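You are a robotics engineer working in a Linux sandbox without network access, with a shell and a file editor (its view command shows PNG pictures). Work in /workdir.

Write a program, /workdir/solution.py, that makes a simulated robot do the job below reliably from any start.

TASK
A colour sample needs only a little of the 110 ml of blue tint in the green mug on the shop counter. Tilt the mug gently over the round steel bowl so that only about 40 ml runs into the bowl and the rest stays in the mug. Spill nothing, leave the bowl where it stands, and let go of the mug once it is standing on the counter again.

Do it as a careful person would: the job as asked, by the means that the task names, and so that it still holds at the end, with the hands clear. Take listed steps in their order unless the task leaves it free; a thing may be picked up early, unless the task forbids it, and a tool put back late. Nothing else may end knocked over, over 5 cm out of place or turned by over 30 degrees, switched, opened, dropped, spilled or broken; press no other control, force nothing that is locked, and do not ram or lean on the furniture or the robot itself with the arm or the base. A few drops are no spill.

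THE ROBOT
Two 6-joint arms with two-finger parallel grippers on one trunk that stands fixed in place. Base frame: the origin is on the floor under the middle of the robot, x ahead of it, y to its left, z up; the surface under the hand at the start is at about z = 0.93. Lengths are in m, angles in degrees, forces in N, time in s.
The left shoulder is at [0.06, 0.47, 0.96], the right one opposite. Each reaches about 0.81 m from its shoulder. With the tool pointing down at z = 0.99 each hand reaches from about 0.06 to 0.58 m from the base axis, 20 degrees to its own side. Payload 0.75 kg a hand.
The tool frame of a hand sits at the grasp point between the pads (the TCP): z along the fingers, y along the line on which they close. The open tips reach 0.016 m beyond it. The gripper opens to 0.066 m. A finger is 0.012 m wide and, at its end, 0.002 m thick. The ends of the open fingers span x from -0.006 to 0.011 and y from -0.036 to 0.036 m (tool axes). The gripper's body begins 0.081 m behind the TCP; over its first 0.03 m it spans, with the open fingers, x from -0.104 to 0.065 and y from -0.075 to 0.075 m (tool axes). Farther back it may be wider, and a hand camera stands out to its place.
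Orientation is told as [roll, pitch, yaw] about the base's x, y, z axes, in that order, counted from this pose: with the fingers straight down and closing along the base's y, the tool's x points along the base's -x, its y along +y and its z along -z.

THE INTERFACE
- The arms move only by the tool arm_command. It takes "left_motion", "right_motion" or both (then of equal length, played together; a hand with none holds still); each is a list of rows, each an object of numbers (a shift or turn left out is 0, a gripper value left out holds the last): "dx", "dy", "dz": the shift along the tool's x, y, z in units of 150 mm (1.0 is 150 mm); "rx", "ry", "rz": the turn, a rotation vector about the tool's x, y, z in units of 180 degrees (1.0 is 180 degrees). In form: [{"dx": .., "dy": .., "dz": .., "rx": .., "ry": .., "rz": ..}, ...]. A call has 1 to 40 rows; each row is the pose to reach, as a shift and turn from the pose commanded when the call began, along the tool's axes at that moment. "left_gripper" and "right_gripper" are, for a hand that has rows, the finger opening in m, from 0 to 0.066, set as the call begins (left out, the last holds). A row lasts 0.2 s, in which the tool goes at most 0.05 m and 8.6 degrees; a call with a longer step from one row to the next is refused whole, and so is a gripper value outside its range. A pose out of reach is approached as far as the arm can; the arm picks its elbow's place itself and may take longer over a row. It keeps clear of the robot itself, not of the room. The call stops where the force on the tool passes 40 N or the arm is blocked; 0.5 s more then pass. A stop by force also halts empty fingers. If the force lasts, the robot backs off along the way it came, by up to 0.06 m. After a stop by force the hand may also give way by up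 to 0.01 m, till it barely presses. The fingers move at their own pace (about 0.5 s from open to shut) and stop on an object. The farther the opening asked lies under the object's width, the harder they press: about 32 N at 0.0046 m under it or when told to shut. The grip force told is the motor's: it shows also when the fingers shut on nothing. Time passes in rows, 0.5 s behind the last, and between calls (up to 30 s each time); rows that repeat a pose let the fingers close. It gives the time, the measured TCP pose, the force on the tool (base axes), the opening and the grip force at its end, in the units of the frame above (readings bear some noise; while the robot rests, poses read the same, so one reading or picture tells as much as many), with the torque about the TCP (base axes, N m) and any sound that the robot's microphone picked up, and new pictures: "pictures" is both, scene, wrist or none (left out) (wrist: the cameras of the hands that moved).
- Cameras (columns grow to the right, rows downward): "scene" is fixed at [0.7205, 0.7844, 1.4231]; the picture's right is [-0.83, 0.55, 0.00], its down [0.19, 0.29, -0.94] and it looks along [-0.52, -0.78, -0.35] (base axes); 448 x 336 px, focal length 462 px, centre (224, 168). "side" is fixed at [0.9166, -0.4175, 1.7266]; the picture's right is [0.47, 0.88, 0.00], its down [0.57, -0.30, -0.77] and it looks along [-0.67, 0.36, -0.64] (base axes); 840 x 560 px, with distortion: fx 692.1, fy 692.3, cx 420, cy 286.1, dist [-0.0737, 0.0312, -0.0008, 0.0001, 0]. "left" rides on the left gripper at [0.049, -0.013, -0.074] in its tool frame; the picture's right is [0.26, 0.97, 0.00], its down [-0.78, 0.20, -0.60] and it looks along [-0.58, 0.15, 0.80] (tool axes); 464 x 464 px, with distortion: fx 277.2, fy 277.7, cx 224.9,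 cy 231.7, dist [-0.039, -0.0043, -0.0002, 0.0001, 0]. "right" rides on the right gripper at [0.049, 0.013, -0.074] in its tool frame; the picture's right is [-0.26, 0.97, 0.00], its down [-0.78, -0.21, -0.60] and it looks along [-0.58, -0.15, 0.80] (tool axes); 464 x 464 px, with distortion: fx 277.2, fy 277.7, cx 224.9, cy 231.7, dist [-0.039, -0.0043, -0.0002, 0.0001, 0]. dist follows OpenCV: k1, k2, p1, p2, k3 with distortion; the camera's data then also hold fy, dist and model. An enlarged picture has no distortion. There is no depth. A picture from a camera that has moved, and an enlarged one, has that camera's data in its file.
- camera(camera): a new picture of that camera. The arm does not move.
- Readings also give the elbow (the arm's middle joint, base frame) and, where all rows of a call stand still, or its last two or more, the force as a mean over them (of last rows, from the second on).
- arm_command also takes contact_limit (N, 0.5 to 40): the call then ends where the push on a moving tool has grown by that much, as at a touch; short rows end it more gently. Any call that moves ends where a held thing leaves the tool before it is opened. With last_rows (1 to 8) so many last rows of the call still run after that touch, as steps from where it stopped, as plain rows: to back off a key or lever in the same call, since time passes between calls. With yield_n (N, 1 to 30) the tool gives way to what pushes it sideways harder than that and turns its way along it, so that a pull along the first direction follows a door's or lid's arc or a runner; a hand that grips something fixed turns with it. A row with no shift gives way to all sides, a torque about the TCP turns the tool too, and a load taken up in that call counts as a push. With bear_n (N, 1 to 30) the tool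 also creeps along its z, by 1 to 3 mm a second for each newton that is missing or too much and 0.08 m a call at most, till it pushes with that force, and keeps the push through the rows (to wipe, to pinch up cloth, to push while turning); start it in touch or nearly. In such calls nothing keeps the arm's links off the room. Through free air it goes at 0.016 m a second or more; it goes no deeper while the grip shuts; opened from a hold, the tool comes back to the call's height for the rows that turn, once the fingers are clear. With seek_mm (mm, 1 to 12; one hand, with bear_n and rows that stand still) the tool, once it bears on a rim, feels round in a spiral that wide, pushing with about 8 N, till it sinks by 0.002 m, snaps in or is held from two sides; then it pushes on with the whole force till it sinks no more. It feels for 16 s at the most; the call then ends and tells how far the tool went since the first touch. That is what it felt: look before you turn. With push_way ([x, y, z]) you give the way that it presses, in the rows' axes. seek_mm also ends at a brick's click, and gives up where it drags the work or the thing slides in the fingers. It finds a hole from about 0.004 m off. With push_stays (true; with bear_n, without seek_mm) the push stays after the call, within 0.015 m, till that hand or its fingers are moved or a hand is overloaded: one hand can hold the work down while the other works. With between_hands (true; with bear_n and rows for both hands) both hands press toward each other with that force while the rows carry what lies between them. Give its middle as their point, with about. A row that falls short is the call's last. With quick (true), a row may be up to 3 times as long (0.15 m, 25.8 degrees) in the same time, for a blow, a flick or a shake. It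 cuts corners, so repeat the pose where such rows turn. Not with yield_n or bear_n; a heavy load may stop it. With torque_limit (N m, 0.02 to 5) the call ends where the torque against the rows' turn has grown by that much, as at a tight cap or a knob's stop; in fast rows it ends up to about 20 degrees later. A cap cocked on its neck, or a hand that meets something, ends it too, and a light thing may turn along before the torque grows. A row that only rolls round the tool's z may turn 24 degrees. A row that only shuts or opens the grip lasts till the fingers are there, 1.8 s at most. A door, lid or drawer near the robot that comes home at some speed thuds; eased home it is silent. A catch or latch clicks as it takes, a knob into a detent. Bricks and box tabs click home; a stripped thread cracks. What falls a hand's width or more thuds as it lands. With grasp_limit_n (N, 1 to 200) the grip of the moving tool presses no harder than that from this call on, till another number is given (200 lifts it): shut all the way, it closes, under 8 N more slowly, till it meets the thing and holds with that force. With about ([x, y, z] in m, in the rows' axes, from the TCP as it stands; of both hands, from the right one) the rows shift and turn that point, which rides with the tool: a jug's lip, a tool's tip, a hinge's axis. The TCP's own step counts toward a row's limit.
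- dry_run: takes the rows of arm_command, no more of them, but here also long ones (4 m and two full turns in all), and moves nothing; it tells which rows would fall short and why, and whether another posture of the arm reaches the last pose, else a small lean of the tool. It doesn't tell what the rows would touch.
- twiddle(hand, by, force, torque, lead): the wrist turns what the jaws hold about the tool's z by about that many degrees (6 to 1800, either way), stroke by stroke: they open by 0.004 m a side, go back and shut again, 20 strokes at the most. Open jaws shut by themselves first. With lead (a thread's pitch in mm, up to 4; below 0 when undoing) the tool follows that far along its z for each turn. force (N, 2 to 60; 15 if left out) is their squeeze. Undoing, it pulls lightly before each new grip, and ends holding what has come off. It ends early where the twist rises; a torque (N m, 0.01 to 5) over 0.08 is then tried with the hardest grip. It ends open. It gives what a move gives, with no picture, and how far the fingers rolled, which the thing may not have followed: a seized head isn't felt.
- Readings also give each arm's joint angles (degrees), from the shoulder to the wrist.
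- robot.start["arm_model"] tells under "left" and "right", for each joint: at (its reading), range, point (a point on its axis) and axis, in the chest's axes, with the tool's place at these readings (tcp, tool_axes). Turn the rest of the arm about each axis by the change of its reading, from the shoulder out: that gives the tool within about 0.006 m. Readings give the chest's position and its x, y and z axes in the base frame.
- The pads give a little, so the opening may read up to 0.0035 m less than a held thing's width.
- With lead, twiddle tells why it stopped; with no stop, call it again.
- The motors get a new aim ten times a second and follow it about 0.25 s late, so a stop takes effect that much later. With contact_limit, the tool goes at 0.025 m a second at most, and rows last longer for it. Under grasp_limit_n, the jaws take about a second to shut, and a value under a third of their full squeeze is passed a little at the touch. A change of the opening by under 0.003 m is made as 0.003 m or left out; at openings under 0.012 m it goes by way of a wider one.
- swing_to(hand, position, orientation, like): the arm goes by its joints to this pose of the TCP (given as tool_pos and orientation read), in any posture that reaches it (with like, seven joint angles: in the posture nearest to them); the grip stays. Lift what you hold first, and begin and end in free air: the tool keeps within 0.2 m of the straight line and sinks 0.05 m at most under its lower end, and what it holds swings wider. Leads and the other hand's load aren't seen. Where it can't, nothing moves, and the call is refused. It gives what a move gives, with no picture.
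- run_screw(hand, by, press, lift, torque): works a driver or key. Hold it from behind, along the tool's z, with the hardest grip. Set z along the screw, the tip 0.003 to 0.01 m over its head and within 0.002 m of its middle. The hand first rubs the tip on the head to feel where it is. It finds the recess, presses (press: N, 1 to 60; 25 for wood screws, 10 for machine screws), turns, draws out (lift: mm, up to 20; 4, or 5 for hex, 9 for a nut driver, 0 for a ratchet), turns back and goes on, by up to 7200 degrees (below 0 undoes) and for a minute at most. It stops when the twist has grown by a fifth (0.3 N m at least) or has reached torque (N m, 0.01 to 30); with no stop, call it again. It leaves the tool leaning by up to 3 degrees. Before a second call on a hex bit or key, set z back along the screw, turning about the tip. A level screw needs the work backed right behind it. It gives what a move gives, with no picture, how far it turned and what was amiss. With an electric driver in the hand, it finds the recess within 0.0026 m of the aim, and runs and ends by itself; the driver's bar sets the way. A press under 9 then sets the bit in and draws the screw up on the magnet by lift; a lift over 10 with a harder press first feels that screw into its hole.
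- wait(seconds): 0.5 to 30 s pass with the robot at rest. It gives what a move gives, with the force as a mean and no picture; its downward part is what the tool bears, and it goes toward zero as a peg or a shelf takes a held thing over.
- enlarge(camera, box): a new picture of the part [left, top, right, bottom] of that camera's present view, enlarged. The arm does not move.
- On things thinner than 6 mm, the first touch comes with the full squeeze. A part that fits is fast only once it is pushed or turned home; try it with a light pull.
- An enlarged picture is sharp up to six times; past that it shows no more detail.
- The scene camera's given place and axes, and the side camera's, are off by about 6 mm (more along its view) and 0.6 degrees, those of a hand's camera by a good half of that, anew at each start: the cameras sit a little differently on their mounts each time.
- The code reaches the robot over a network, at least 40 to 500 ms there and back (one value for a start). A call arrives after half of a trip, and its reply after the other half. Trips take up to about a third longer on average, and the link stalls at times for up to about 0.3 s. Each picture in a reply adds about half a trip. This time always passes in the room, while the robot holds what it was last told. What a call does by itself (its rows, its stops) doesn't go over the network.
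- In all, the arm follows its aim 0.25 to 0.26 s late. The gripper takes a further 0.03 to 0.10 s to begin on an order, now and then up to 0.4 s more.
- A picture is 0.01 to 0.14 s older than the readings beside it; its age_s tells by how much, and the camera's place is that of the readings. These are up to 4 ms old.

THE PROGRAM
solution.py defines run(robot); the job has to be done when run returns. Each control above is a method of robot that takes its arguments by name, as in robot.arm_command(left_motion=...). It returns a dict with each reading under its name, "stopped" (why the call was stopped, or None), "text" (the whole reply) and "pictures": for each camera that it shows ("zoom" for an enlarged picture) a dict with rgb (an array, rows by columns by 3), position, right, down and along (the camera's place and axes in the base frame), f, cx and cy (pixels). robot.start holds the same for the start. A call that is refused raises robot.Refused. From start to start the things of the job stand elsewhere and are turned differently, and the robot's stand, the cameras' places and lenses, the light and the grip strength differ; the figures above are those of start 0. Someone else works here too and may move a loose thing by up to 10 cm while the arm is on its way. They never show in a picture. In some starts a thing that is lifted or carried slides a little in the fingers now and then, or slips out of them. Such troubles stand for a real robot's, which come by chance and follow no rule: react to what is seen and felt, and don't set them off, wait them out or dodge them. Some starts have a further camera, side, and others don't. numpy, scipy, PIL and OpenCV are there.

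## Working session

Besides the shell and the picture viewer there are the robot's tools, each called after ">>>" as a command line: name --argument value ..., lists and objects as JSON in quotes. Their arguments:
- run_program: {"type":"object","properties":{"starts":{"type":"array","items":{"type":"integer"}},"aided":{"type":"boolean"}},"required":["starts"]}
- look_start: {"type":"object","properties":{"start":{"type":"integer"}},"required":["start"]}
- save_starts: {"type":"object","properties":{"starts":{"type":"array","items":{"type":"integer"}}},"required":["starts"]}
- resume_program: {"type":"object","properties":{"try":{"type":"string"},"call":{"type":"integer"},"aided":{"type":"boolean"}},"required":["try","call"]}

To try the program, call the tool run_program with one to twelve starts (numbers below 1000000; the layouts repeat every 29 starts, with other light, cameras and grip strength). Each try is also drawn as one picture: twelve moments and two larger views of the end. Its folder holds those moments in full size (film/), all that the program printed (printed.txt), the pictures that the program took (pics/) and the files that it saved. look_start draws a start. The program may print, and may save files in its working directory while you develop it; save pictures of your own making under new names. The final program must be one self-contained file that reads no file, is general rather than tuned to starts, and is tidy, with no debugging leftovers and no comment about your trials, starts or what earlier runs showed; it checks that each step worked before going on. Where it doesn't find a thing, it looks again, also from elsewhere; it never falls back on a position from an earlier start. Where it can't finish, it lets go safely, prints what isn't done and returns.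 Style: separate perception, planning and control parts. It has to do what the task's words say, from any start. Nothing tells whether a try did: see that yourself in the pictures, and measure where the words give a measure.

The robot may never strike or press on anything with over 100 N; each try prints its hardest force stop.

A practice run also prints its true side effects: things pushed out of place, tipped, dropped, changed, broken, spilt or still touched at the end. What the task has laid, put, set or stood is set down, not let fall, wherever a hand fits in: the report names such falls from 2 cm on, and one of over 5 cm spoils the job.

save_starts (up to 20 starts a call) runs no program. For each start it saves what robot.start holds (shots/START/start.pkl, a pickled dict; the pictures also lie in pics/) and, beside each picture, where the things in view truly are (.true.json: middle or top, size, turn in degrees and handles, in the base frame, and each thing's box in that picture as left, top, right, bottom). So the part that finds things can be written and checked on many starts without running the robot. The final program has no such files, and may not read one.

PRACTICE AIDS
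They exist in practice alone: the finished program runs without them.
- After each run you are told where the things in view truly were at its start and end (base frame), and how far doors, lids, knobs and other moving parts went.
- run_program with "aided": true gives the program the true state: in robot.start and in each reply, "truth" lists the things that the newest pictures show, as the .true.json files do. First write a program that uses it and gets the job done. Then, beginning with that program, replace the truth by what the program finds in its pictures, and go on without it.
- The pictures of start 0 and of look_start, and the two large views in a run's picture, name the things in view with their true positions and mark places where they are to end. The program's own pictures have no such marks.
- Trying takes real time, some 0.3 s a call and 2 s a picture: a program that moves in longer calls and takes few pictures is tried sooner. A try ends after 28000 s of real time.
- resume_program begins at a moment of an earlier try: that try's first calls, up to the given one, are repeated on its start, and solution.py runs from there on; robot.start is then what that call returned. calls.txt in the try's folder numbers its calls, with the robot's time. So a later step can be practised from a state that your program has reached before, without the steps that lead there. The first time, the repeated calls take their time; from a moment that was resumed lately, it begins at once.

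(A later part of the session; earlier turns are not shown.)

>>> run_program --starts '[123,7,0,1,137,4,26,27]'

```text
start 123: the program ran to its end; ended at 105 s after 46 calls; force stops 2, the hardest at 40 N; side effects: none; picture: runs/026_start123/film.png
truly, at the start (base frame, m): mug middle [0.512, 0.189, 0.977], turned 84.0 degrees; cleaner bowl middle [0.436, -0.102, 0.965], turned -34.0 degrees; coat button middle [0.66, -0.49, 0.937], turned 0.0 degrees; coat button middle [0.66, -0.53, 0.937], turned 0.0 degrees; ribbon reel middle [0.675, 0.516, 0.944], turned 0.0 degrees; coat button middle [0.66, -0.57, 0.937], turned 0.0 degrees; ribbon reel middle [0.675, 0.401, 0.944], turned 0.0 degrees; button blank middle [0.663, -0.36, 0.937], turned 0.0 degrees; coat button middle [0.66, -0.61, 0.937], turned 0.0 degrees
truly, at the end (base frame, m): mug middle [0.511, 0.189, 0.977], turned 85.0 degrees; cleaner bowl middle [0.436, -0.102, 0.965], turned -34.0 degrees
truly, parts that move: eyelet press lever turns from 0 (shut) to 55 (open) degrees: -0 at the start, -0 to -0 on the way, -0 at the end; button press lever turns from 0 (shut) to 55 (open) degrees: -0 at the start, -0 to -0 on the way, -0 at the end; eyelet press ram slides from 0 (shut) to 37 (open) mm: 0 at the start, 0 to 0 on the way, 0 at the end; wool winder crank turns from 0 (shut) to 360 (open) degrees: -0 at the start, -0 to -0 on the way, -0 at the end; wool winder turntable turns from 0 (shut) to 360 (open) degrees: -0 at the start, -0 to -0 on the way, -0 at the end; ribbon meter crank turns from 0 (shut) to 360 (open) degrees: -0 at the start, -0 to -0 on the way, -0 at the end
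l | -2.9 4.8 dq -4.0 | -2.1 4.0 dq -4.3 | -2.2 4.1 dq -4.7 T
r | -1.6 3.9 dq -4.3 | -2.2 4.7 dq -4.1 | -2.2 4.6 dq -3.6 | -7.8 2.3 dq 0.9

start 7: the program ran to its end; ended at 85 s after 26 calls; force stops 0; side effects: none; picture: runs/026_start7/film.png
truly, at the start (base frame, m): mug middle [0.512, 0.189, 0.977], turned 84.0 degrees; cleaner bowl middle [0.436, -0.102, 0.965], turned -34.0 degrees; coat button middle [0.66, -0.49, 0.937], turned 0.0 degrees; coat button middle [0.66, -0.53, 0.937], turned 0.0 degrees; ribbon reel middle [0.675, 0.516, 0.944], turned 0.0 degrees; coat button middle [0.66, -0.57, 0.937], turned 0.0 degrees; ribbon reel middle [0.675, 0.401, 0.944], turned 0.0 degrees; button blank middle [0.663, -0.36, 0.937], turned 0.0 degrees; coat button middle [0.66, -0.61, 0.937], turned 0.0 degrees
truly, at the end (base frame, m): mug middle [0.512, 0.189, 0.977], turned 85.0 degrees; cleaner bowl middle [0.436, -0.102, 0.965], turned -34.0 degrees
truly, parts that move: eyelet press lever turns from 0 (shut) to 55 (open) degrees: -0 at the start, -0 to -0 on the way, -0 at the end; button press lever turns from 0 (shut) to 55 (open) degrees: -0 at the start, -0 to -0 on the way, -0 at the end; wool winder crank turns from 0 (shut) to 360 (open) degrees: -0 at the start, -0 to -0 on the way, -0 at the end; wool winder turntable turns from 0 (shut) to 360 (open) degrees: -0 at the start, -0 to -0 on the way, -0 at the end; ribbon meter crank turns from 0 (shut) to 360 (open) degrees: -0 at the start, -0 to -0 on the way, -0 at the end
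l | -2.0 4.1 dq -4.9 | -2.4 4.9 dq -4.3 | -2.5 4.8 dq -4.0 | -5.3 4.3 dq -2.4
r | -2.4 3.5 dq -5.1 | -2.0 3.8 dq -5.2 | -2.1 4.1 dq -4.2 | -7.9 4.3 dq -0.1

start 0: the program ran to its end; ended at 79 s after 26 calls; force stops 0; side effects: none; picture: runs/026_start0/film.png
truly, at the start (base frame, m): mug middle [0.403, 0.245, 0.977], turned 70.0 degrees; cleaner bowl middle [0.437, -0.097, 0.965], turned 26.0 degrees; button blank middle [0.563, -0.46, 0.937], turned 0.0 degrees; ribbon reel middle [0.575, 0.463, 0.944], turned 0.0 degrees; button blank middle [0.563, -0.4, 0.937], turned 0.0 degrees; wool cone middle [0.575, 0.318, 0.99], turned 0.0 degrees; coat button middle [0.56, -0.59, 0.937], turned 0.0 degrees; blank dish middle [0.585, -0.425, 0.941], turned 90.0 degrees; ribbon reel middle [0.575, 0.578, 0.944], turned 0.0 degrees; coat button middle [0.56, -0.63, 0.937], turned 0.0 degrees; leather disc middle [0.606, -0.46, 0.935], turned 0.0 degrees; leather disc middle [0.606, -0.4, 0.935], turned 0.0 degrees; coat button middle [0.56, -0.67, 0.937], turned 0.0 degrees; coat button middle [0.61, -0.59, 0.937], turned 0.0 degrees; button dish middle [0.585, -0.65, 0.941], turned 90.0 degrees; coat button middle [0.61, -0.63, 0.937], turned 0.0 degrees
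truly, at the end (base frame, m): mug middle [0.403, 0.245, 0.977], turned 70.0 degrees; cleaner bowl middle [0.436, -0.096, 0.965], turned 26.0 degrees; button press lever middle [0.782, -0.41, 1.247], turned to -0.0 degrees (shut 0.0, open 55.0)
truly, parts that move: eyelet press lever turns from 0 (shut) to 55 (open) degrees: -0 at the start, -0 to -0 on the way, -0 at the end; wool winder crank turns from 0 (shut) to 360 (open) degrees: -0 at the start, -0 to -0 on the way, -0 at the end; button press lever turns from 0 (shut) to 55 (open) degrees: -0 at the start, -0 to -0 on the way, -0 at the end; button press ram slides from 0 (shut) to 39 (open) mm: 0 at the start, 0 to 0 on the way, 0 at the end; ribbon meter crank turns from 0 (shut) to 360 (open) degrees: -0 at the start, -0 to -0 on the way, -0 at the end; ribbon meter turntable turns from 0 (shut) to 360 (open) degrees: -0 at the start, -0 to -0 on the way, -0 at the end; ribbon meter zero key slides from 0 (shut) to 3 (open) mm: -0 at the start, -0 to -0 on the way, -0 at the end; ribbon pinch lever turns from 0 (shut) to 60 (open) degrees: 0 at the start, 0 to 0 on the way, 0 at the end
l | -1.6 4.4 dq -4.8 | -1.8 3.7 dq -5.1 | -2.1 3.7 dq -5.8 | -3.2 2.4 dq -1.1
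r | -2.0 4.6 dq -4.5 | -2.4 4.1 dq -4.5 | -1.9 4.9 dq -3.3 | -2.7 4.1 dq -1.4

start 1: the program ran to its end; ended at 78 s after 26 calls; force stops 0; side effects: none; picture: runs/026_start1/film.png
truly, at the start (base frame, m): mug middle [0.407, 0.217, 0.977], turned 71.0 degrees; cleaner bowl middle [0.38, -0.138, 0.965], turned 128.0 degrees; button blank middle [0.563, -0.46, 0.937], turned 0.0 degrees; button blank middle [0.563, -0.4, 0.937], turned 0.0 degrees; coat button middle [0.56, -0.59, 0.937], turned 0.0 degrees; blank dish middle [0.585, -0.425, 0.941], turned 90.0 degrees; coat button middle [0.56, -0.63, 0.937], turned 0.0 degrees; leather disc middle [0.606, -0.46, 0.935], turned 0.0 degrees; leather disc middle [0.606, -0.4, 0.935], turned 0.0 degrees; coat button middle [0.56, -0.67, 0.937], turned 0.0 degrees; coat button middle [0.61, -0.59, 0.937], turned 0.0 degrees; wool cone middle [0.632, 0.215, 0.99], turned 0.0 degrees; button dish middle [0.585, -0.65, 0.941], turned 90.0 degrees; wool cone middle [0.632, 0.1, 0.99], turned 0.0 degrees; coat button middle [0.61, -0.63, 0.937], turned 0.0 degrees; coat button middle [0.56, -0.71, 0.937], turned 0.0 degrees
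truly, at the end (base frame, m): mug middle [0.406, 0.219, 0.977], turned 71.0 degrees; cleaner bowl middle [0.381, -0.137, 0.965], turned 128.0 degrees; button press lever middle [0.782, -0.41, 1.247], turned to -0.0 degrees (shut 0.0, open 55.0)
truly, parts that move: eyelet press lever turns from 0 (shut) to 55 (open) degrees: -0 at the start, -0 to -0 on the way, -0 at the end; wool winder crank turns from 0 (shut) to 360 (open) degrees: -0 at the start, -0 to -0 on the way, -0 at the end; eyelet press ram slides from 0 (shut) to 37 (open) mm: 0 at the start, 0 to 0 on the way, 0 at the end; wool winder turntable turns from 0 (shut) to 360 (open) degrees: -0 at the start, -0 to -0 on the way, -0 at the end; ribbon meter crank turns from 0 (shut) to 360 (open) degrees: -0 at the start, -0 to -0 on the way, -0 at the end; ribbon meter turntable turns from 0 (shut) to 360 (open) degrees: -0 at the start, -0 to -0 on the way, -0 at the end; ribbon meter zero key slides from 0 (shut) to 3 (open) mm: -0 at the start, -0 to -0 on the way, -0 at the end; ribbon pinch lever turns from 0 (shut) to 60 (open) degrees: 0 at the start, 0 to 0 on the way, 0 at the end
l | -2.4 4.2 dq -4.3 | -1.9 4.1 dq -4.4 | -2.5 5.0 dq -5.1 | -12.6 1.6 dq -1.6
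r | -2.6 4.0 dq -4.7 | -2.1 3.8 dq -4.1 | -2.6 4.7 dq -5.2 | -2.6 4.2 dq -2.3

start 137: the program ran to its end; ended at 76 s after 26 calls; force stops 0; side effects: none; picture: runs/026_start137/film.png
truly, at the start (base frame, m): mug middle [0.495, 0.131, 0.977], turned -172.0 degrees; cleaner bowl middle [0.464, -0.108, 0.965], turned 130.0 degrees; ribbon reel middle [0.632, 0.46, 0.944], turned 0.0 degrees; wool cone middle [0.632, 0.315, 0.99], turned 0.0 degrees; ribbon reel middle [0.632, 0.575, 0.944], turned 0.0 degrees; coat button middle [0.66, -0.49, 0.937], turned 0.0 degrees; coat button middle [0.66, -0.53, 0.937], turned 0.0 degrees; coat button middle [0.66, -0.57, 0.937], turned 0.0 degrees; button blank middle [0.663, -0.36, 0.937], turned 0.0 degrees; coat button middle [0.66, -0.61, 0.937], turned 0.0 degrees
truly, at the end (base frame, m): mug middle [0.496, 0.13, 0.977], turned -175.0 degrees; cleaner bowl middle [0.463, -0.108, 0.965], turned 130.0 degrees
truly, parts that move: eyelet press lever turns from 0 (shut) to 55 (open) degrees: -0 at the start, -0 to -0 on the way, -0 at the end; eyelet press ram slides from 0 (shut) to 37 (open) mm: 0 at the start, 0 to 0 on the way, 0 at the end; eyelet press punch slides from 0 (shut) to 10 (open) mm: -0 at the start, -0 to -0 on the way, -0 at the end; wool winder crank turns from 0 (shut) to 360 (open) degrees: -0 at the start, -0 to -0 on the way, -0 at the end; wool winder turntable turns from 0 (shut) to 360 (open) degrees: -0 at the start, -0 to -0 on the way, -0 at the end; ribbon meter crank turns from 0 (shut) to 360 (open) degrees: -0 at the start, -0 to -0 on the way, -0 at the end
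l | -2.6 4.0 dq -4.3 | -2.1 4.0 dq -4.1 | -2.7 4.6 dq -2.8 | -6.0 0.6 dq -1.0
r | -1.4 3.7 dq -4.6 | -2.4 3.8 dq -4.8 | -2.2 3.5 dq -6.3 | -11.3 -0.0 dq 0.5

start 4: the program ran to its end; ended at 80 s after 26 calls; force stops 0; side effects: none; picture: runs/026_start4/film.png
truly, at the start (base frame, m): mug middle [0.398, 0.166, 0.977], turned -44.0 degrees; cleaner bowl middle [0.379, -0.173, 0.965], turned 120.0 degrees; button blank middle [0.563, -0.46, 0.937], turned 0.0 degrees; ribbon reel middle [0.575, 0.475, 0.944], turned 0.0 degrees; button blank middle [0.563, -0.4, 0.937], turned 0.0 degrees; wool cone middle [0.575, 0.33, 0.99], turned 0.0 degrees; coat button middle [0.56, -0.59, 0.937], turned 0.0 degrees; blank dish middle [0.585, -0.425, 0.941], turned 90.0 degrees; ribbon reel middle [0.575, 0.59, 0.944], turned 0.0 degrees; coat button middle [0.56, -0.63, 0.937], turned 0.0 degrees; leather disc middle [0.606, -0.46, 0.935], turned 0.0 degrees; leather disc middle [0.606, -0.4, 0.935], turned 0.0 degrees; coat button middle [0.56, -0.67, 0.937], turned 0.0 degrees; coat button middle [0.61, -0.59, 0.937], turned 0.0 degrees; button dish middle [0.585, -0.65, 0.941], turned 90.0 degrees; coat button middle [0.61, -0.63, 0.937], turned 0.0 degrees
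truly, at the end (base frame, m): mug middle [0.398, 0.166, 0.977], turned -43.0 degrees; cleaner bowl middle [0.379, -0.173, 0.965], turned 120.0 degrees; button press lever middle [0.782, -0.41, 1.247], turned to -0.0 degrees (shut 0.0, open 55.0)
truly, parts that move: eyelet press lever turns from 0 (shut) to 55 (open) degrees: -0 at the start, -0 to -0 on the way, -0 at the end; wool winder crank turns from 0 (shut) to 360 (open) degrees: -0 at the start, -0 to -0 on the way, -0 at the end; eyelet press ram slides from 0 (shut) to 37 (open) mm: 0 at the start, 0 to 0 on the way, 0 at the end; eyelet press punch slides from 0 (shut) to 10 (open) mm: -0 at the start, -0 to -0 on the way, -0 at the end; wool winder turntable turns from 0 (shut) to 360 (open) degrees: -0 at the start, -0 to -0 on the way, -0 at the end; ribbon meter crank turns from 0 (shut) to 360 (open) degrees: -0 at the start, -0 to -0 on the way, -0 at the end; ribbon meter turntable turns from 0 (shut) to 360 (open) degrees: -0 at the start, -0 to -0 on the way, -0 at the end; ribbon meter zero key slides from 0 (shut) to 3 (open) mm: -0 at the start, -0 to -0 on the way, -0 at the end
l | -2.3 3.6 dq -4.8 | -2.7 5.4 dq -4.3 | -2.5 4.4 dq -3.2 | -6.3 4.8 dq -1.4
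r | -2.4 4.2 dq -4.4 | -2.3 3.6 dq -4.7 | -2.1 4.8 dq -4.5 | -9.2 3.4 dq -0.1

start 26: the program ran to its end; ended at 76 s after 26 calls; force stops 0; side effects: none; picture: runs/026_start26/film.png
truly, at the start (base frame, m): mug middle [0.439, 0.321, 0.977], turned -74.0 degrees; cleaner bowl middle [0.435, -0.165, 0.965], turned 33.0 degrees; button blank middle [0.613, -0.46, 0.937], turned 0.0 degrees; button blank middle [0.613, -0.4, 0.937], turned 0.0 degrees; coat button middle [0.61, -0.59, 0.937], turned 0.0 degrees; wool cone middle [0.625, 0.219, 0.99], turned 0.0 degrees; blank dish middle [0.635, -0.425, 0.941], turned 90.0 degrees; coat button middle [0.61, -0.63, 0.937], turned 0.0 degrees; leather disc middle [0.656, -0.46, 0.935], turned 0.0 degrees; leather disc middle [0.656, -0.4, 0.935], turned 0.0 degrees; wool cone middle [0.625, 0.334, 0.99], turned 0.0 degrees; coat button middle [0.61, -0.67, 0.937], turned 0.0 degrees; coat button middle [0.66, -0.59, 0.937], turned 0.0 degrees; button dish middle [0.635, -0.65, 0.941], turned 90.0 degrees
truly, at the end (base frame, m): mug middle [0.439, 0.321, 0.977], turned -74.0 degrees; cleaner bowl middle [0.437, -0.156, 0.965], turned 33.0 degrees; button press lever middle [0.832, -0.41, 1.247], turned to -0.0 degrees (shut 0.0, open 55.0)
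truly, parts that move: eyelet press lever turns from 0 (shut) to 55 (open) degrees: -0 at the start, -0 to -0 on the way, -0 at the end; wool winder crank turns from 0 (shut) to 360 (open) degrees: -0 at the start, -0 to -0 on the way, -0 at the end; eyelet press ram slides from 0 (shut) to 37 (open) mm: 0 at the start, 0 to 0 on the way, 0 at the end; eyelet press punch slides from 0 (shut) to 10 (open) mm: -0 at the start, -0 to -0 on the way, -0 at the end; wool winder turntable turns from 0 (shut) to 360 (open) degrees: -0 at the start, -0 to -0 on the way, -0 at the end; ribbon meter crank turns from 0 (shut) to 360 (open) degrees: -0 at the start, -0 to -0 on the way, -0 at the end; ribbon meter turntable turns from 0 (shut) to 360 (open) degrees: -0 at the start, -0 to -0 on the way, -0 at the end; ribbon meter zero key slides from 0 (shut) to 3 (open) mm: -0 at the start, -0 to -0 on the way, -0 at the end
l | -2.9 3.9 dq -4.9 | -2.9 4.2 dq -3.5 | -2.8 4.2 dq -3.5 | -4.9 -2.2 dq -2.2
r | -2.4 3.6 dq -4.1 | -2.2 4.2 dq -5.2 | -2.7 4.4 dq -5.6 | -1.8 4.5 dq -5.7

start 27: the program ran to its end; ended at 82 s after 26 calls; force stops 0; side effects: none; picture: runs/026_start27/film.png
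truly, at the start (base frame, m): mug middle [0.511, 0.129, 0.977], turned 50.0 degrees; cleaner bowl middle [0.403, -0.138, 0.965], turned -62.0 degrees; button blank middle [0.613, -0.45, 0.937], turned 0.0 degrees; button blank middle [0.613, -0.51, 0.937], turned 0.0 degrees; blank dish middle [0.635, -0.475, 0.941], turned 90.0 degrees; coat button middle [0.61, -0.64, 0.937], turned 0.0 degrees; leather disc middle [0.656, -0.45, 0.935], turned 0.0 degrees; leather disc middle [0.656, -0.51, 0.935], turned 0.0 degrees; ribbon reel middle [0.67, 0.425, 0.944], turned 0.0 degrees; leather luggage tag middle [0.62, -0.295, 0.931], turned 90.0 degrees; coat button middle [0.61, -0.68, 0.937], turned 0.0 degrees
truly, at the end (base frame, m): mug middle [0.509, 0.127, 0.977], turned 63.0 degrees; cleaner bowl middle [0.412, -0.134, 0.965], turned -61.0 degrees; button press lever middle [0.832, -0.46, 1.247], turned to -0.0 degrees (shut 0.0, open 55.0)
truly, parts that move: eyelet press lever turns from 0 (shut) to 55 (open) degrees: -0 at the start, -0 to -0 on the way, -0 at the end; wool winder crank turns from 0 (shut) to 360 (open) degrees: -0 at the start, -0 to -0 on the way, -0 at the end; eyelet press ram slides from 0 (shut) to 37 (open) mm: 0 at the start, 0 to 0 on the way, 0 at the end; wool winder turntable turns from 0 (shut) to 360 (open) degrees: -0 at the start, -0 to -0 on the way, -0 at the end; eyelet press punch slides from 0 (shut) to 10 (open) mm: -0 at the start, -0 to -0 on the way, -0 at the end; ribbon meter crank turns from 0 (shut) to 360 (open) degrees: -0 at the start, -0 to -0 on the way, -0 at the end; ribbon meter turntable turns from 0 (shut) to 360 (open) degrees: -0 at the start, -0 to -0 on the way, -0 at the end; ribbon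 meter zero key slides from 0 (shut) to 3 (open) mm: -0 at the start, -0 to -0 on the way, -0 at the end
l | -1.9 3.8 dq -4.4 | -2.5 4.1 dq -4.7 | -2.6 3.5 dq -4.0 | -4.2 5.5 dq -2.3
r | -2.2 4.2 dq -4.3 | -2.1 3.9 dq -4.9 | -2.1 4.8 dq -3.7 | -9.2 0.8 dq 1.4
```

```bash
cd /workdir; cat build.sh; wc -l src/*.py
```

```text
#!/bin/bash
# build.sh [extra dev file]
cd /workdir; cat src/[a-e]_*.py "$@" > solution.py; python3 -m py_compile solution.py
  176 src/a_geometry.py
  386 src/b_perception.py
  269 src/c_planning.py
  326 src/d_control.py
  283 src/e_job.py
 1440 total
```

```bash
cd /workdir; cat src/a_geometry.py src/c_planning.py
```

```text
"""Pour about 40 ml of tint from the green mug into the steel bowl.

The hand cameras find both vessels.  One hand pinches the mug's wall, tilts it
over the bowl in small steps and reads what is left from the tint's edge inside
the mug, while the other hand's camera checks the lip against the bowl.  If no
arm can both reach the mug and pour, the mug is first stood nearer to the bowl.

Lengths are in metres, angles in degrees, volumes in millilitres.  A pose is a
4 x 4 matrix; a vessel's frame lies in the middle of its rim, with z up its axis
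and the mug's x toward its handle.
"""
from dataclasses import dataclass, replace

import cv2
import numpy as np
from scipy.ndimage import gaussian_filter1d, maximum_filter, maximum_filter1d
from scipy.optimize import least_squares
from scipy.spatial.transform import Rotation

DOSE = 40.0
COUNTER_Z = 0.93

MUG_HEIGHT = 0.095
MUG_RADIUS = 0.039
MUG_RIM_RADIUS = 0.0373       # where the green glaze meets the white lining
MUG_OVAL = (0.0002, -53.0)    # how much wider the rim is on its long axis, and that axis from the handle
MUG_BORE = 0.03345            # inner radius
MUG_DEPTH = 0.0872            # from the rim to the inner bottom
HANDLE_REACH = 0.077
BOWL_HEIGHT = 0.07
BOWL_RADIUS = 0.06
BOWL_RIM_RADIUS = 0.0577
WIDE_OPEN, WALL_OPENING = 0.066, 0.04

UP = np.array([0.0, 0.0, 1.0])
HANDLE_LINE = np.array([[0.048, 0, -0.016], [0.058, 0, -0.02], [0.066, 0, -0.03], [0.071, 0, -0.045],
                        [0.066, 0, -0.06], [0.058, 0, -0.07]])


class Trouble(Exception):
    """A step did not work."""


# --------------------------------------------------------------------------
# Geometry
# --------------------------------------------------------------------------

def wrap(angle):
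    return (angle + 180.0) % 360.0 - 180.0


def unit(vector):
    return vector / np.linalg.norm(vector, axis=-1, keepdims=True)


def bearing(vector):
    return np.degrees(np.arctan2(vector[..., 1], vector[..., 0]))


def angle_between(a, b):
    return np.degrees(np.arccos(np.clip(np.sum(unit(a) * unit(b), axis=-1), -1, 1)))


def level(angle):
    """The horizontal unit vector with this bearing."""
    angle = np.radians(angle)
    return np.stack([np.cos(angle), np.sin(angle), np.zeros_like(angle)], axis=-1)


def shift(offset):
    offset = np.asarray(offset, float)
    pose = np.tile(np.eye(4), offset.shape[:-1] + (1, 1))
    pose[..., :3, 3] = offset
    return pose


def turn(axis, angle):
    """The pose turned about the axis 'x', 'y' or 'z'; the angle may be an array."""
    angle = np.radians(np.asarray(angle, float))
    i, j = {"x": (1, 2), "y": (2, 0), "z": (0, 1)}[axis]
    pose = np.tile(np.eye(4), angle.shape + (1, 1))
    pose[..., i, i] = pose[..., j, j] = np.cos(angle)
    pose[..., j, i] = np.sin(angle)
    pose[..., i, j] = -np.sin(angle)
    return pose


def frame(origin, z_axis, x_hint):
    pose = shift(origin)
    x_axis = unit(x_hint - z_axis * (x_hint @ z_axis))
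    pose[:3, :3] = np.column_stack([x_axis, np.cross(z_axis, x_axis), z_axis])
    return pose


def transform(pose, points):
    return points @ np.swapaxes(pose[..., :3, :3], -1, -2) + pose[..., None, :3, 3]


def circle(radius, count, height=0.0):
    return radius * level(np.linspace(0, 360, count, endpoint=False)) + height * UP


def nudged(pose, values):
    """The pose shifted along its own axes by three values, and leaned about its x and y by two more."""
    return pose @ shift(values[:3]) @ turn("x", values[3]) @ turn("y", values[4])


def pose_from_reading(reading, side):
    pose = shift(reading[side + "_tool_pos"])
    pose[:3, :3] = Rotation.from_euler("xyz", reading[side + "_orientation"], degrees=True).as_matrix()
    return pose @ turn("y", 180)


class Kinematics:
    """Waist, shoulder, elbow and a spherical wrist; elbow up, wrist bent down."""

    MOVING = [0, 1, 3, 4, 5, 6]

    def __init__(self, start, side):
        model = start["arm_model"][side]
        shoulder, elbow, wrist = np.array(model["point"])[[1, 3, 5]]
        self.shoulder = shoulder + np.array(start["chest position"])
        self.upper_arm = np.linalg.norm(elbow - shoulder)
        self.forearm = np.linalg.norm(wrist - elbow)
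        self.hand = np.linalg.norm(np.array(model["tcp"]) - wrist)
        self.sign = np.sign(model["axis"][0][2])
        outward = level(self.sign * model["at"][0])
        self.crook = np.degrees(np.arctan2((elbow - shoulder) @ outward, (elbow - shoulder)[2])) - model["at"][1]
        self.low, self.high = (np.array(model["range"])[self.MOVING] + [6.0, -6.0]).T
        self.low[2] = 39.0          # a straighter elbow reads joint friction as a collision
        self.low[4] = 14.0          # a straighter wrist is singular
        self.miss = np.zeros(3)     # how far a mug over the bowl is seen to be from where this arm reads it

    def pose(self, joints):
        q = np.moveaxis(np.asarray(joints, float), -1, 0)
        return (shift(self.shoulder) @ turn("z", self.sign * q[0])
                @ turn("y", q[1] + self.crook) @ shift(self.upper_arm * UP)
                @ turn("y", q[2] - self.crook) @ shift(self.forearm * UP)
                @ turn("z", self.sign * q[3]) @ turn("y", q[4])
                @ turn("z", self.sign * q[5]) @ shift(self.hand * UP))

    def joints(self, pose):
        wrist = pose[..., :3, 3] - self.hand * pose[..., :3, 2] - self.shoulder
        a, b = self.upper_arm, self.forearm
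        span = np.clip(np.linalg.norm(wrist, axis=-1), 0.05, a + b - 1e-6)
        waist, slope = bearing(wrist), angle_between(wrist, UP)
        upper = slope - np.degrees(np.arccos((a * a + span ** 2 - b * b) / (2 * a * span))) - self.crook
        fore = slope + np.degrees(np.arccos((b * b + span ** 2 - a * a) / (2 * b * span)))
        rest = turn("y", -fore) @ turn("z", -waist) @ pose
        roll = np.degrees(np.arctan2(rest[..., 2, 1], -rest[..., 2, 0]))
        return np.stack([self.sign * waist, upper, fore - upper, self.sign * bearing(rest[..., :3, 2]),
                         angle_between(rest[..., :3, 2], UP), self.sign * roll], axis=-1)

    def margin(self, poses):
        """Least distance from a joint limit along paths of poses; below 0 is out of reach."""
        joints = np.unwrap(self.joints(poses), period=360, axis=-2)
        return np.minimum(joints - self.low, self.high - joints).min(axis=(-1, -2))

    def peak_between(self, start, goal):
        """Joints halfway, but with shoulder and elbow each raised to the higher end."""
        middle = (start + goal) / 2
        raised = np.concatenate([middle[:1], np.minimum(start, goal)[1:3] - 0.3, middle[3:]])
        wrists = self.pose([middle, raised]) @ [0, 0, -self.hand, 1]
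        return middle + wrap(self.joints(shift((wrists[1] - wrists[0])[:3]) @ self.pose(middle)) - middle)

    def leaned_into_reach(self, poses):
        """Poses that are too far out, leaned about the TCP by up to 14 degrees till the elbow is bent enough."""
        out = poses[:, :3, 3] - self.shoulder
        distance = np.linalg.norm(out, axis=1)
        span = abs(self.upper_arm + self.forearm * np.exp(1j * np.radians(self.low[2] + 3 - self.crook)))
        most = np.arccos(np.clip((distance ** 2 + self.hand ** 2 - span ** 2) / (2 * distance * self.hand), -1, 1))
        lean = np.clip(angle_between(poses[:, :3, 2], out) - np.degrees(most), 0, 14)
        leans = Rotation.from_rotvec(unit(np.cross(poses[:, :3, 2], out) + 1e-9) * lean[:, None], degrees=True)
        leaned = poses.copy()
        leaned[:, :3, :3] = leans.as_matrix() @ poses[:, :3, :3]
        return leaned


# --------------------------------------------------------------------------
# Planning
# --------------------------------------------------------------------------

GRIP_LEAN = 24.0              # of the fingers along the wall, so that the camera looks into the mug
GRIP_DEPTH = 0.0175           # a deeper pinch wedges on the curved wall and turns the mug
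LEAST_DEPTH = 0.024           # of the fingertips below the rim, for a safe hold
HANDLE_GAP = 52.0             # least angle from the handle to the fingers or the lip
LIFT = 0.025
BOWL_CLEARANCE = 0.028
BOWL_GAP = 0.135              # least distance from the bowl's axis to a place for the mug
CLUTTER_HEIGHT = 0.13         # of unknown things farther back on the counter
FREE_BEHIND = 0.06            # how far behind the mug's axis low parts of the hand may freely go
EASY_REACH = 0.37             # x from which nearer places gain nothing
EDGE_GAP = 0.052               # least distance from the counter's edge to the mug's axis
GOOD_MARGIN = 12.0
AZIMUTHS = np.arange(0.0, 360.0, 10.0)
LIP_WORTH = {155.0: 1.0, 170.0: 0.95, 140.0: 0.92, 125.0: 0.78, 185.0: 0.75}    # by the angle from the fingers
INSET_WORTH = {0.0: 1.0, 0.012: 0.88, 0.024: 0.7}
RELAY_WORTH = 0.65
SAFE_HEAD = -0.011            # of the tint as the mug arrives over the bowl
POUR_HEAD = 0.0025            # from which the tint runs

HAND_POINTS = np.array(
    [[x, y, z] for x in (-0.02, 0.02) for y in (-0.075, 0.075) for z in (-0.081, -0.11)]
    + [[-0.115, y, z] for y in (-0.025, 0.025) for z in (-0.081, -0.145)]
    + [[0.065, 0.0, -0.081], [0.0, 0.0, 0.016]])
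MUG_POINTS = np.vstack([circle(MUG_RADIUS, 12, -depth) for depth in np.linspace(0, MUG_HEIGHT, 5)] + [HANDLE_LINE])


@dataclass
class Stance:
    """A way to pour: the lip's bearing on the mug and in the room, and its offset from the bowl's middle."""
    lip: float
    heading: float
    inset: np.ndarray


@dataclass
class Plan:
    """Which arm takes the mug with which hold; it pours, or stands the mug at the pose `relay`."""
    score: float
    arm: Kinematics
    hold: np.ndarray
    relay: np.ndarray = None


def pour_tilts(volume, rest):
    """From a tilt at which the tint lies well back from the lip to one that leaves less than the rest."""
    return np.linspace(tilt_for(volume, SAFE_HEAD), tilt_for(rest, POUR_HEAD) + 3, 5)


def wall_hold(arm, angle):
    """The tool's pose on the mug at this angle from the handle: one finger inside, the camera over the opening."""
    return (turn("z", angle) @ shift([0.035, 0.0, -GRIP_DEPTH]) @ turn("z", 90 * arm.sign)
            @ turn("y", -GRIP_LEAN) @ turn("x", 180))


def backed_off(tool, distance=0.07):
    return tool @ shift(-distance * UP)


def standing(place, heading):
    return shift(place * [1, 1, 0] + (COUNTER_Z + MUG_HEIGHT) * UP) @ turn("z", heading)


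def lifted(mug):
    return shift(LIFT * UP) @ mug


def lookout(arm, target):
    """A high pose with the arm drawn in, from which the fingers do not hide the target."""
    joints = np.array([arm.sign * bearing(target - arm.shoulder), -38.0, 88.0, 0.0, 80.0, -14.0])
    for _ in range(3):
        sight = target - transform(arm.pose(joints), np.array([0.049, 0.0, -0.074]))[0]
        joints[4] = np.clip(angle_between(sight, UP) + 16.0 - joints[1] - joints[2], 20, 120)
    return arm.pose(joints)


def overlooks(arm, centre):
    """Poses from which the camera looks down into the mug past the fingertips, the best first."""
    outward = bearing(centre - arm.shoulder)
    slants, rolls = np.meshgrid([6.0, 14.0, 22.0, 30.0], np.arange(-180.0, 180.0, 30.0))
    tools = (shift(centre) @ turn("z", outward) @ turn("y", -slants.ravel()) @ shift(0.2 * UP)
             @ turn("z", rolls.ravel()) @ turn("y", -19.0) @ turn("x", 180) @ shift([-0.049, 0.0, 0.074]))
    margins = arm.margin(tools[:, None])
    order = np.argsort(0.4 * slants.ravel() + 0.01 * np.abs(rolls.ravel()) - margins.clip(max=GOOD_MARGIN))
    return [tools[index] for index in order if margins[index] > 0]


def rise_needed(mugs, hold, bowl, beside):
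    """How far each pose of the held mug must rise to keep mug and hand off the bowl and the height `beside` it."""
    points = transform(mugs, np.vstack([MUG_POINTS, transform(hold, HAND_POINTS)]))
    beyond = np.linalg.norm(points[..., :2] - bowl[:2], axis=-1) - BOWL_RADIUS
    floor = np.interp(beyond, [0.015, 0.035], [bowl[2] + BOWL_CLEARANCE, beside])
    return (floor - points[..., 2]).max(axis=-1)


def pouring(stance, tilt, hold, bowl):
    """The mug's poses with its lip over the bowl, as low as is safe."""
    mugs = (shift(bowl + stance.inset) @ turn("z", stance.heading) @ turn("y", tilt)
            @ shift([-MUG_RADIUS, 0, 0]) @ turn("z", -stance.lip))
    return shift(rise_needed(mugs, hold, bowl, bowl[2] - 0.01)[..., None] * UP) @ mugs


def spin_and_tip(mug):
    """A pose's turn about the vertical, and the rotation vector that then tips it, in the turned axes."""
    tip = Rotation.from_rotvec(np.cross(UP, mug[:3, 2]) / np.sinc(angle_between(UP, mug[:3, 2]) / 180))
    spin = bearing(tip.inv().apply(mug[:3, 0]))
    return spin, turn("z", -spin)[:3, :3] @ tip.as_rotvec()


def carry(arm, hold, start, goal, bowl, count=36):
    """The joint margin and the mug's poses on a way that rises over the bowl.

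    Away from the bowl the mug is kept low and upright as far as the arm can, so that a slip does no harm.
    """
    backward = start[2, 3] > goal[2, 3]
    low, high = (goal, start) if backward else (start, goal)
    (low_spin, low_tip), (high_spin, high_tip) = spin_and_tip(low), spin_and_tip(high)
    way, short = (high - low)[:3, 3], wrap(high_spin - low_spin)
    share = np.linspace(0, 1, count)[:, None]
    fade = np.minimum(1, 6 * np.minimum(share, 1 - share))
    open_share = 1 - BOWL_GAP / max(np.linalg.norm(way[:2]), BOWL_GAP)
    best = None
    for flat_share in open_share * np.array([1.0, 0.6, 0.0]):
        late = np.clip((share - flat_share) / (1 - flat_share), 0, 1)
        tips = shift(np.zeros((count, 3)))
        tips[:, :3, :3] = Rotation.from_rotvec((1 - late) * low_tip + late * high_tip).as_matrix()
        line = shift(low[:3, 3] + way * np.hstack([share, share, late]))
        for swing in (short, short - np.copysign(360, short)):
            mugs = line @ turn("z", low_spin + swing * share[:, 0]) @ tips
            rise = np.maximum(rise_needed(mugs, hold, bowl, min(low[2, 3] - MUG_HEIGHT, COUNTER_Z + LIFT)), 0)[:, None]
            rise = np.maximum(rise, fade * gaussian_filter1d(maximum_filter1d(rise, 5, axis=0), 1.2, axis=0))
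            mugs = shift(rise * UP) @ mugs
            margin = arm.margin(arm.leaned_into_reach(mugs @ hold))
            if not best or margin > best[0] + 1 and (best[0] <= 0 or swing == short):
                best = margin, mugs[::-1] if backward else mugs
        if best[0] > GOOD_MARGIN / 3:
            break
    return best


def grip_scores(arm, tools, place, bowl):
    """How well the hand reaches these poses on a standing mug, and leaves them, with room to spare."""
    hand = transform(tools, HAND_POINTS)
    low = hand[..., 2] < COUNTER_Z + CLUTTER_HEIGHT
    overhang = np.where(low, hand[..., 0] - place[0], 0).max(axis=-1)
    bowl_gap = np.where(low, np.linalg.norm(hand[..., :2] - bowl[:2], axis=-1), 1).min(axis=-1) - BOWL_RADIUS
    margin = arm.margin(np.stack([backed_off(tools), tools, lifted(tools)], axis=-3))
    return np.minimum.reduce([margin, 500 * (FREE_BEHIND - overhang) + GOOD_MARGIN, 500 * (bowl_gap - 0.025)])


def stance_scores(arm, hold, bowl, tilts, slack=0.0):
    """The stances that pass no joint limit by more than `slack`, the best first, each with its score."""
    found = []
    for opposite, lip_worth in LIP_WORTH.items():
        lip = wrap(bearing(hold[:3, 3]) - arm.sign * opposite)
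        if abs(lip) < HANDLE_GAP:
            continue
        for length, inset_worth in INSET_WORTH.items():
            inset = length * level(bearing(arm.shoulder - bowl)) - arm.miss
            margins = slack + arm.margin(pouring(Stance(lip, AZIMUTHS[:, None], inset), tilts, hold, bowl) @ hold)
            scores = margins.clip(max=GOOD_MARGIN) * lip_worth * inset_worth + 0.05 * margins
            found += [(score, Stance(lip, heading, inset)) for score, heading in zip(scores, AZIMUTHS) if score > 0]
            if margins.max() > GOOD_MARGIN:
                break
    return sorted(found, key=lambda entry: -entry[0])


def plan_pour(arm, hold, start, bowl, tilts, slack=0.0):
    """The score and the stance for a mug that is held at `start`, or None."""
    options = []
    for score, stance in stance_scores(arm, hold, bowl, tilts, slack)[:10]:
        margin, _ = carry(arm, hold, start, pouring(stance, tilts[0], hold, bowl), bowl)
        if margin + slack > 0:
            options.append((min(score, margin + 3), stance))
            if margin + 3 >= score:
                break
    return max(options, key=lambda option: option[0], default=None)


def plan_direct(arm, mug, bowl, tilts):
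    angles = AZIMUTHS[np.abs(wrap(AZIMUTHS)) >= HANDLE_GAP]
    holds = wall_hold(arm, angles)
    scores = grip_scores(arm, mug @ holds, mug[:3, 3], bowl)
    best = None
    for index in np.argsort(-scores):
        if scores[index] <= 0 or (best and best.score > min(scores[index], GOOD_MARGIN) - 0.5):
            break
        pour = plan_pour(arm, holds[index], lifted(mug), bowl, tilts)
        if pour and (not best or min(scores[index], pour[0]) > best.score):
            best = Plan(min(scores[index], pour[0]), arm, holds[index])
    return best


def free_places(centre, bowl, edge=np.inf):
    """Places from the mug's toward the bowl's, and before these as far as the counter's edge allows."""
    places = [centre + share * (bowl - centre) * [1, 1, 0] for share in np.linspace(0, 1, 31)]
    front = max(edge + EDGE_GAP, bowl[0] - BOWL_RADIUS, EASY_REACH)
    places += [np.array([front, place[1], place[2]]) for place in places if place[0] > front]
    own = [centre] if np.linalg.norm((centre - bowl)[:2]) > BOWL_RADIUS + MUG_RADIUS + 0.015 else []
    return own + [place for place in places if np.linalg.norm((place - bowl)[:2]) > BOWL_GAP]


def handle_room(place, headings, bowl):
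    tips = place + HANDLE_REACH * level(headings)
    return 500 * (np.linalg.norm((tips - bowl)[..., :2], axis=-1) - BOWL_RADIUS - 0.02)


def plan_relay(arms, mug, bowl, edge, tilts):
    """A move of the mug after which one of the arms can pour."""
    places, heading = free_places(mug[:3, 3], bowl, edge), bearing(mug[:3, 0])
    angles = [angle for angle in AZIMUTHS if abs(wrap(angle)) >= HANDLE_GAP]
    reach = {arm: np.array([grip_scores(arm, standing(place, AZIMUTHS) @ wall_hold(arm, 0), place, bowl)
                            for place in places]) for arm in arms}

    def reach_by_heading(arm, angle):
        return np.roll(reach[arm], -round(angle / AZIMUTHS[1]), axis=1)

    onward = np.full((len(places), len(AZIMUTHS)), -np.inf)
    for arm in arms:
        for angle in angles if reach[arm].max() > 0 else []:
            for score, _ in stance_scores(arm, wall_hold(arm, angle), bowl, tilts)[:1]:
                onward = np.maximum(onward, reach_by_heading(arm, angle).clip(max=score))
    onward = np.minimum(onward, [handle_room(place, AZIMUTHS, bowl) for place in places])
    candidates = []
    for arm in arms:
        for angle in angles:
            hold = wall_hold(arm, angle)
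            pick = min(grip_scores(arm, mug @ hold, mug[:3, 3], bowl), GOOD_MARGIN)
            scores = np.minimum(onward, reach_by_heading(arm, angle)).clip(max=pick)
            scores *= 1 - np.abs(wrap(AZIMUTHS - heading)) / 1000
            place, end = np.unravel_index(scores.argmax(), scores.shape)
            if pick > 0 and scores[place, end] > 0:
                candidates.append(Plan(scores[place, end], arm, hold, standing(places[place], AZIMUTHS[end])))
    for plan in sorted(candidates, key=lambda entry: -entry.score)[:12]:
        margin, _ = carry(plan.arm, plan.hold, lifted(mug), lifted(plan.relay), bowl)
        if margin > 0 and any(plan_direct(arm, plan.relay, bowl, tilts) for arm in arms):
            return replace(plan, score=min(plan.score, margin + 3))
    return None


def plan_job(arms, mug, bowl, edge, tilts, relay_worth):
    """The next pick: straight to the pour where that leaves room at the joints, else by way of a nearer place."""
    plans = [plan for plan in (plan_direct(arm, mug, bowl, tilts) for arm in arms) if plan]
    if not any(plan.score > GOOD_MARGIN * relay_worth for plan in plans):
        relay = plan_relay(arms, mug, bowl, edge, tilts)
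        plans += [replace(relay, score=relay.score * relay_worth)] if relay else []
    return max(plans, key=lambda plan: plan.score, default=None)


def plan_set_down(arm, hold, start, home, near, bowl):
    """A pose for the mug between its home and the bowl that the hand reaches, as close as may be to `near`."""
    options = []
    turns = wrap(AZIMUTHS)
    for place in free_places(home[:3, 3], bowl):
        mugs = shift(place - home[:3, 3]) @ home @ turn("z", turns)
        headings = bearing(mugs[:, :3, 0])
        scores = np.minimum(grip_scores(arm, mugs @ hold, place, bowl), handle_room(place, headings, bowl))
        costs = (200 * np.linalg.norm((place - near[:3, 3])[:2]) + np.abs(wrap(headings - spin_and_tip(near)[0])) / 10
                 - scores.clip(max=2))
        options += [(cost, mug) for cost, score, mug in zip(costs, scores, mugs) if score > -3]
    for _, mug in sorted(options, key=lambda option: option[0])[:30]:
        if carry(arm, hold, start, lifted(mug), bowl)[0] > min(arm.margin((start @ hold)[None]), 0) - 3:
            return mug
    return home
```

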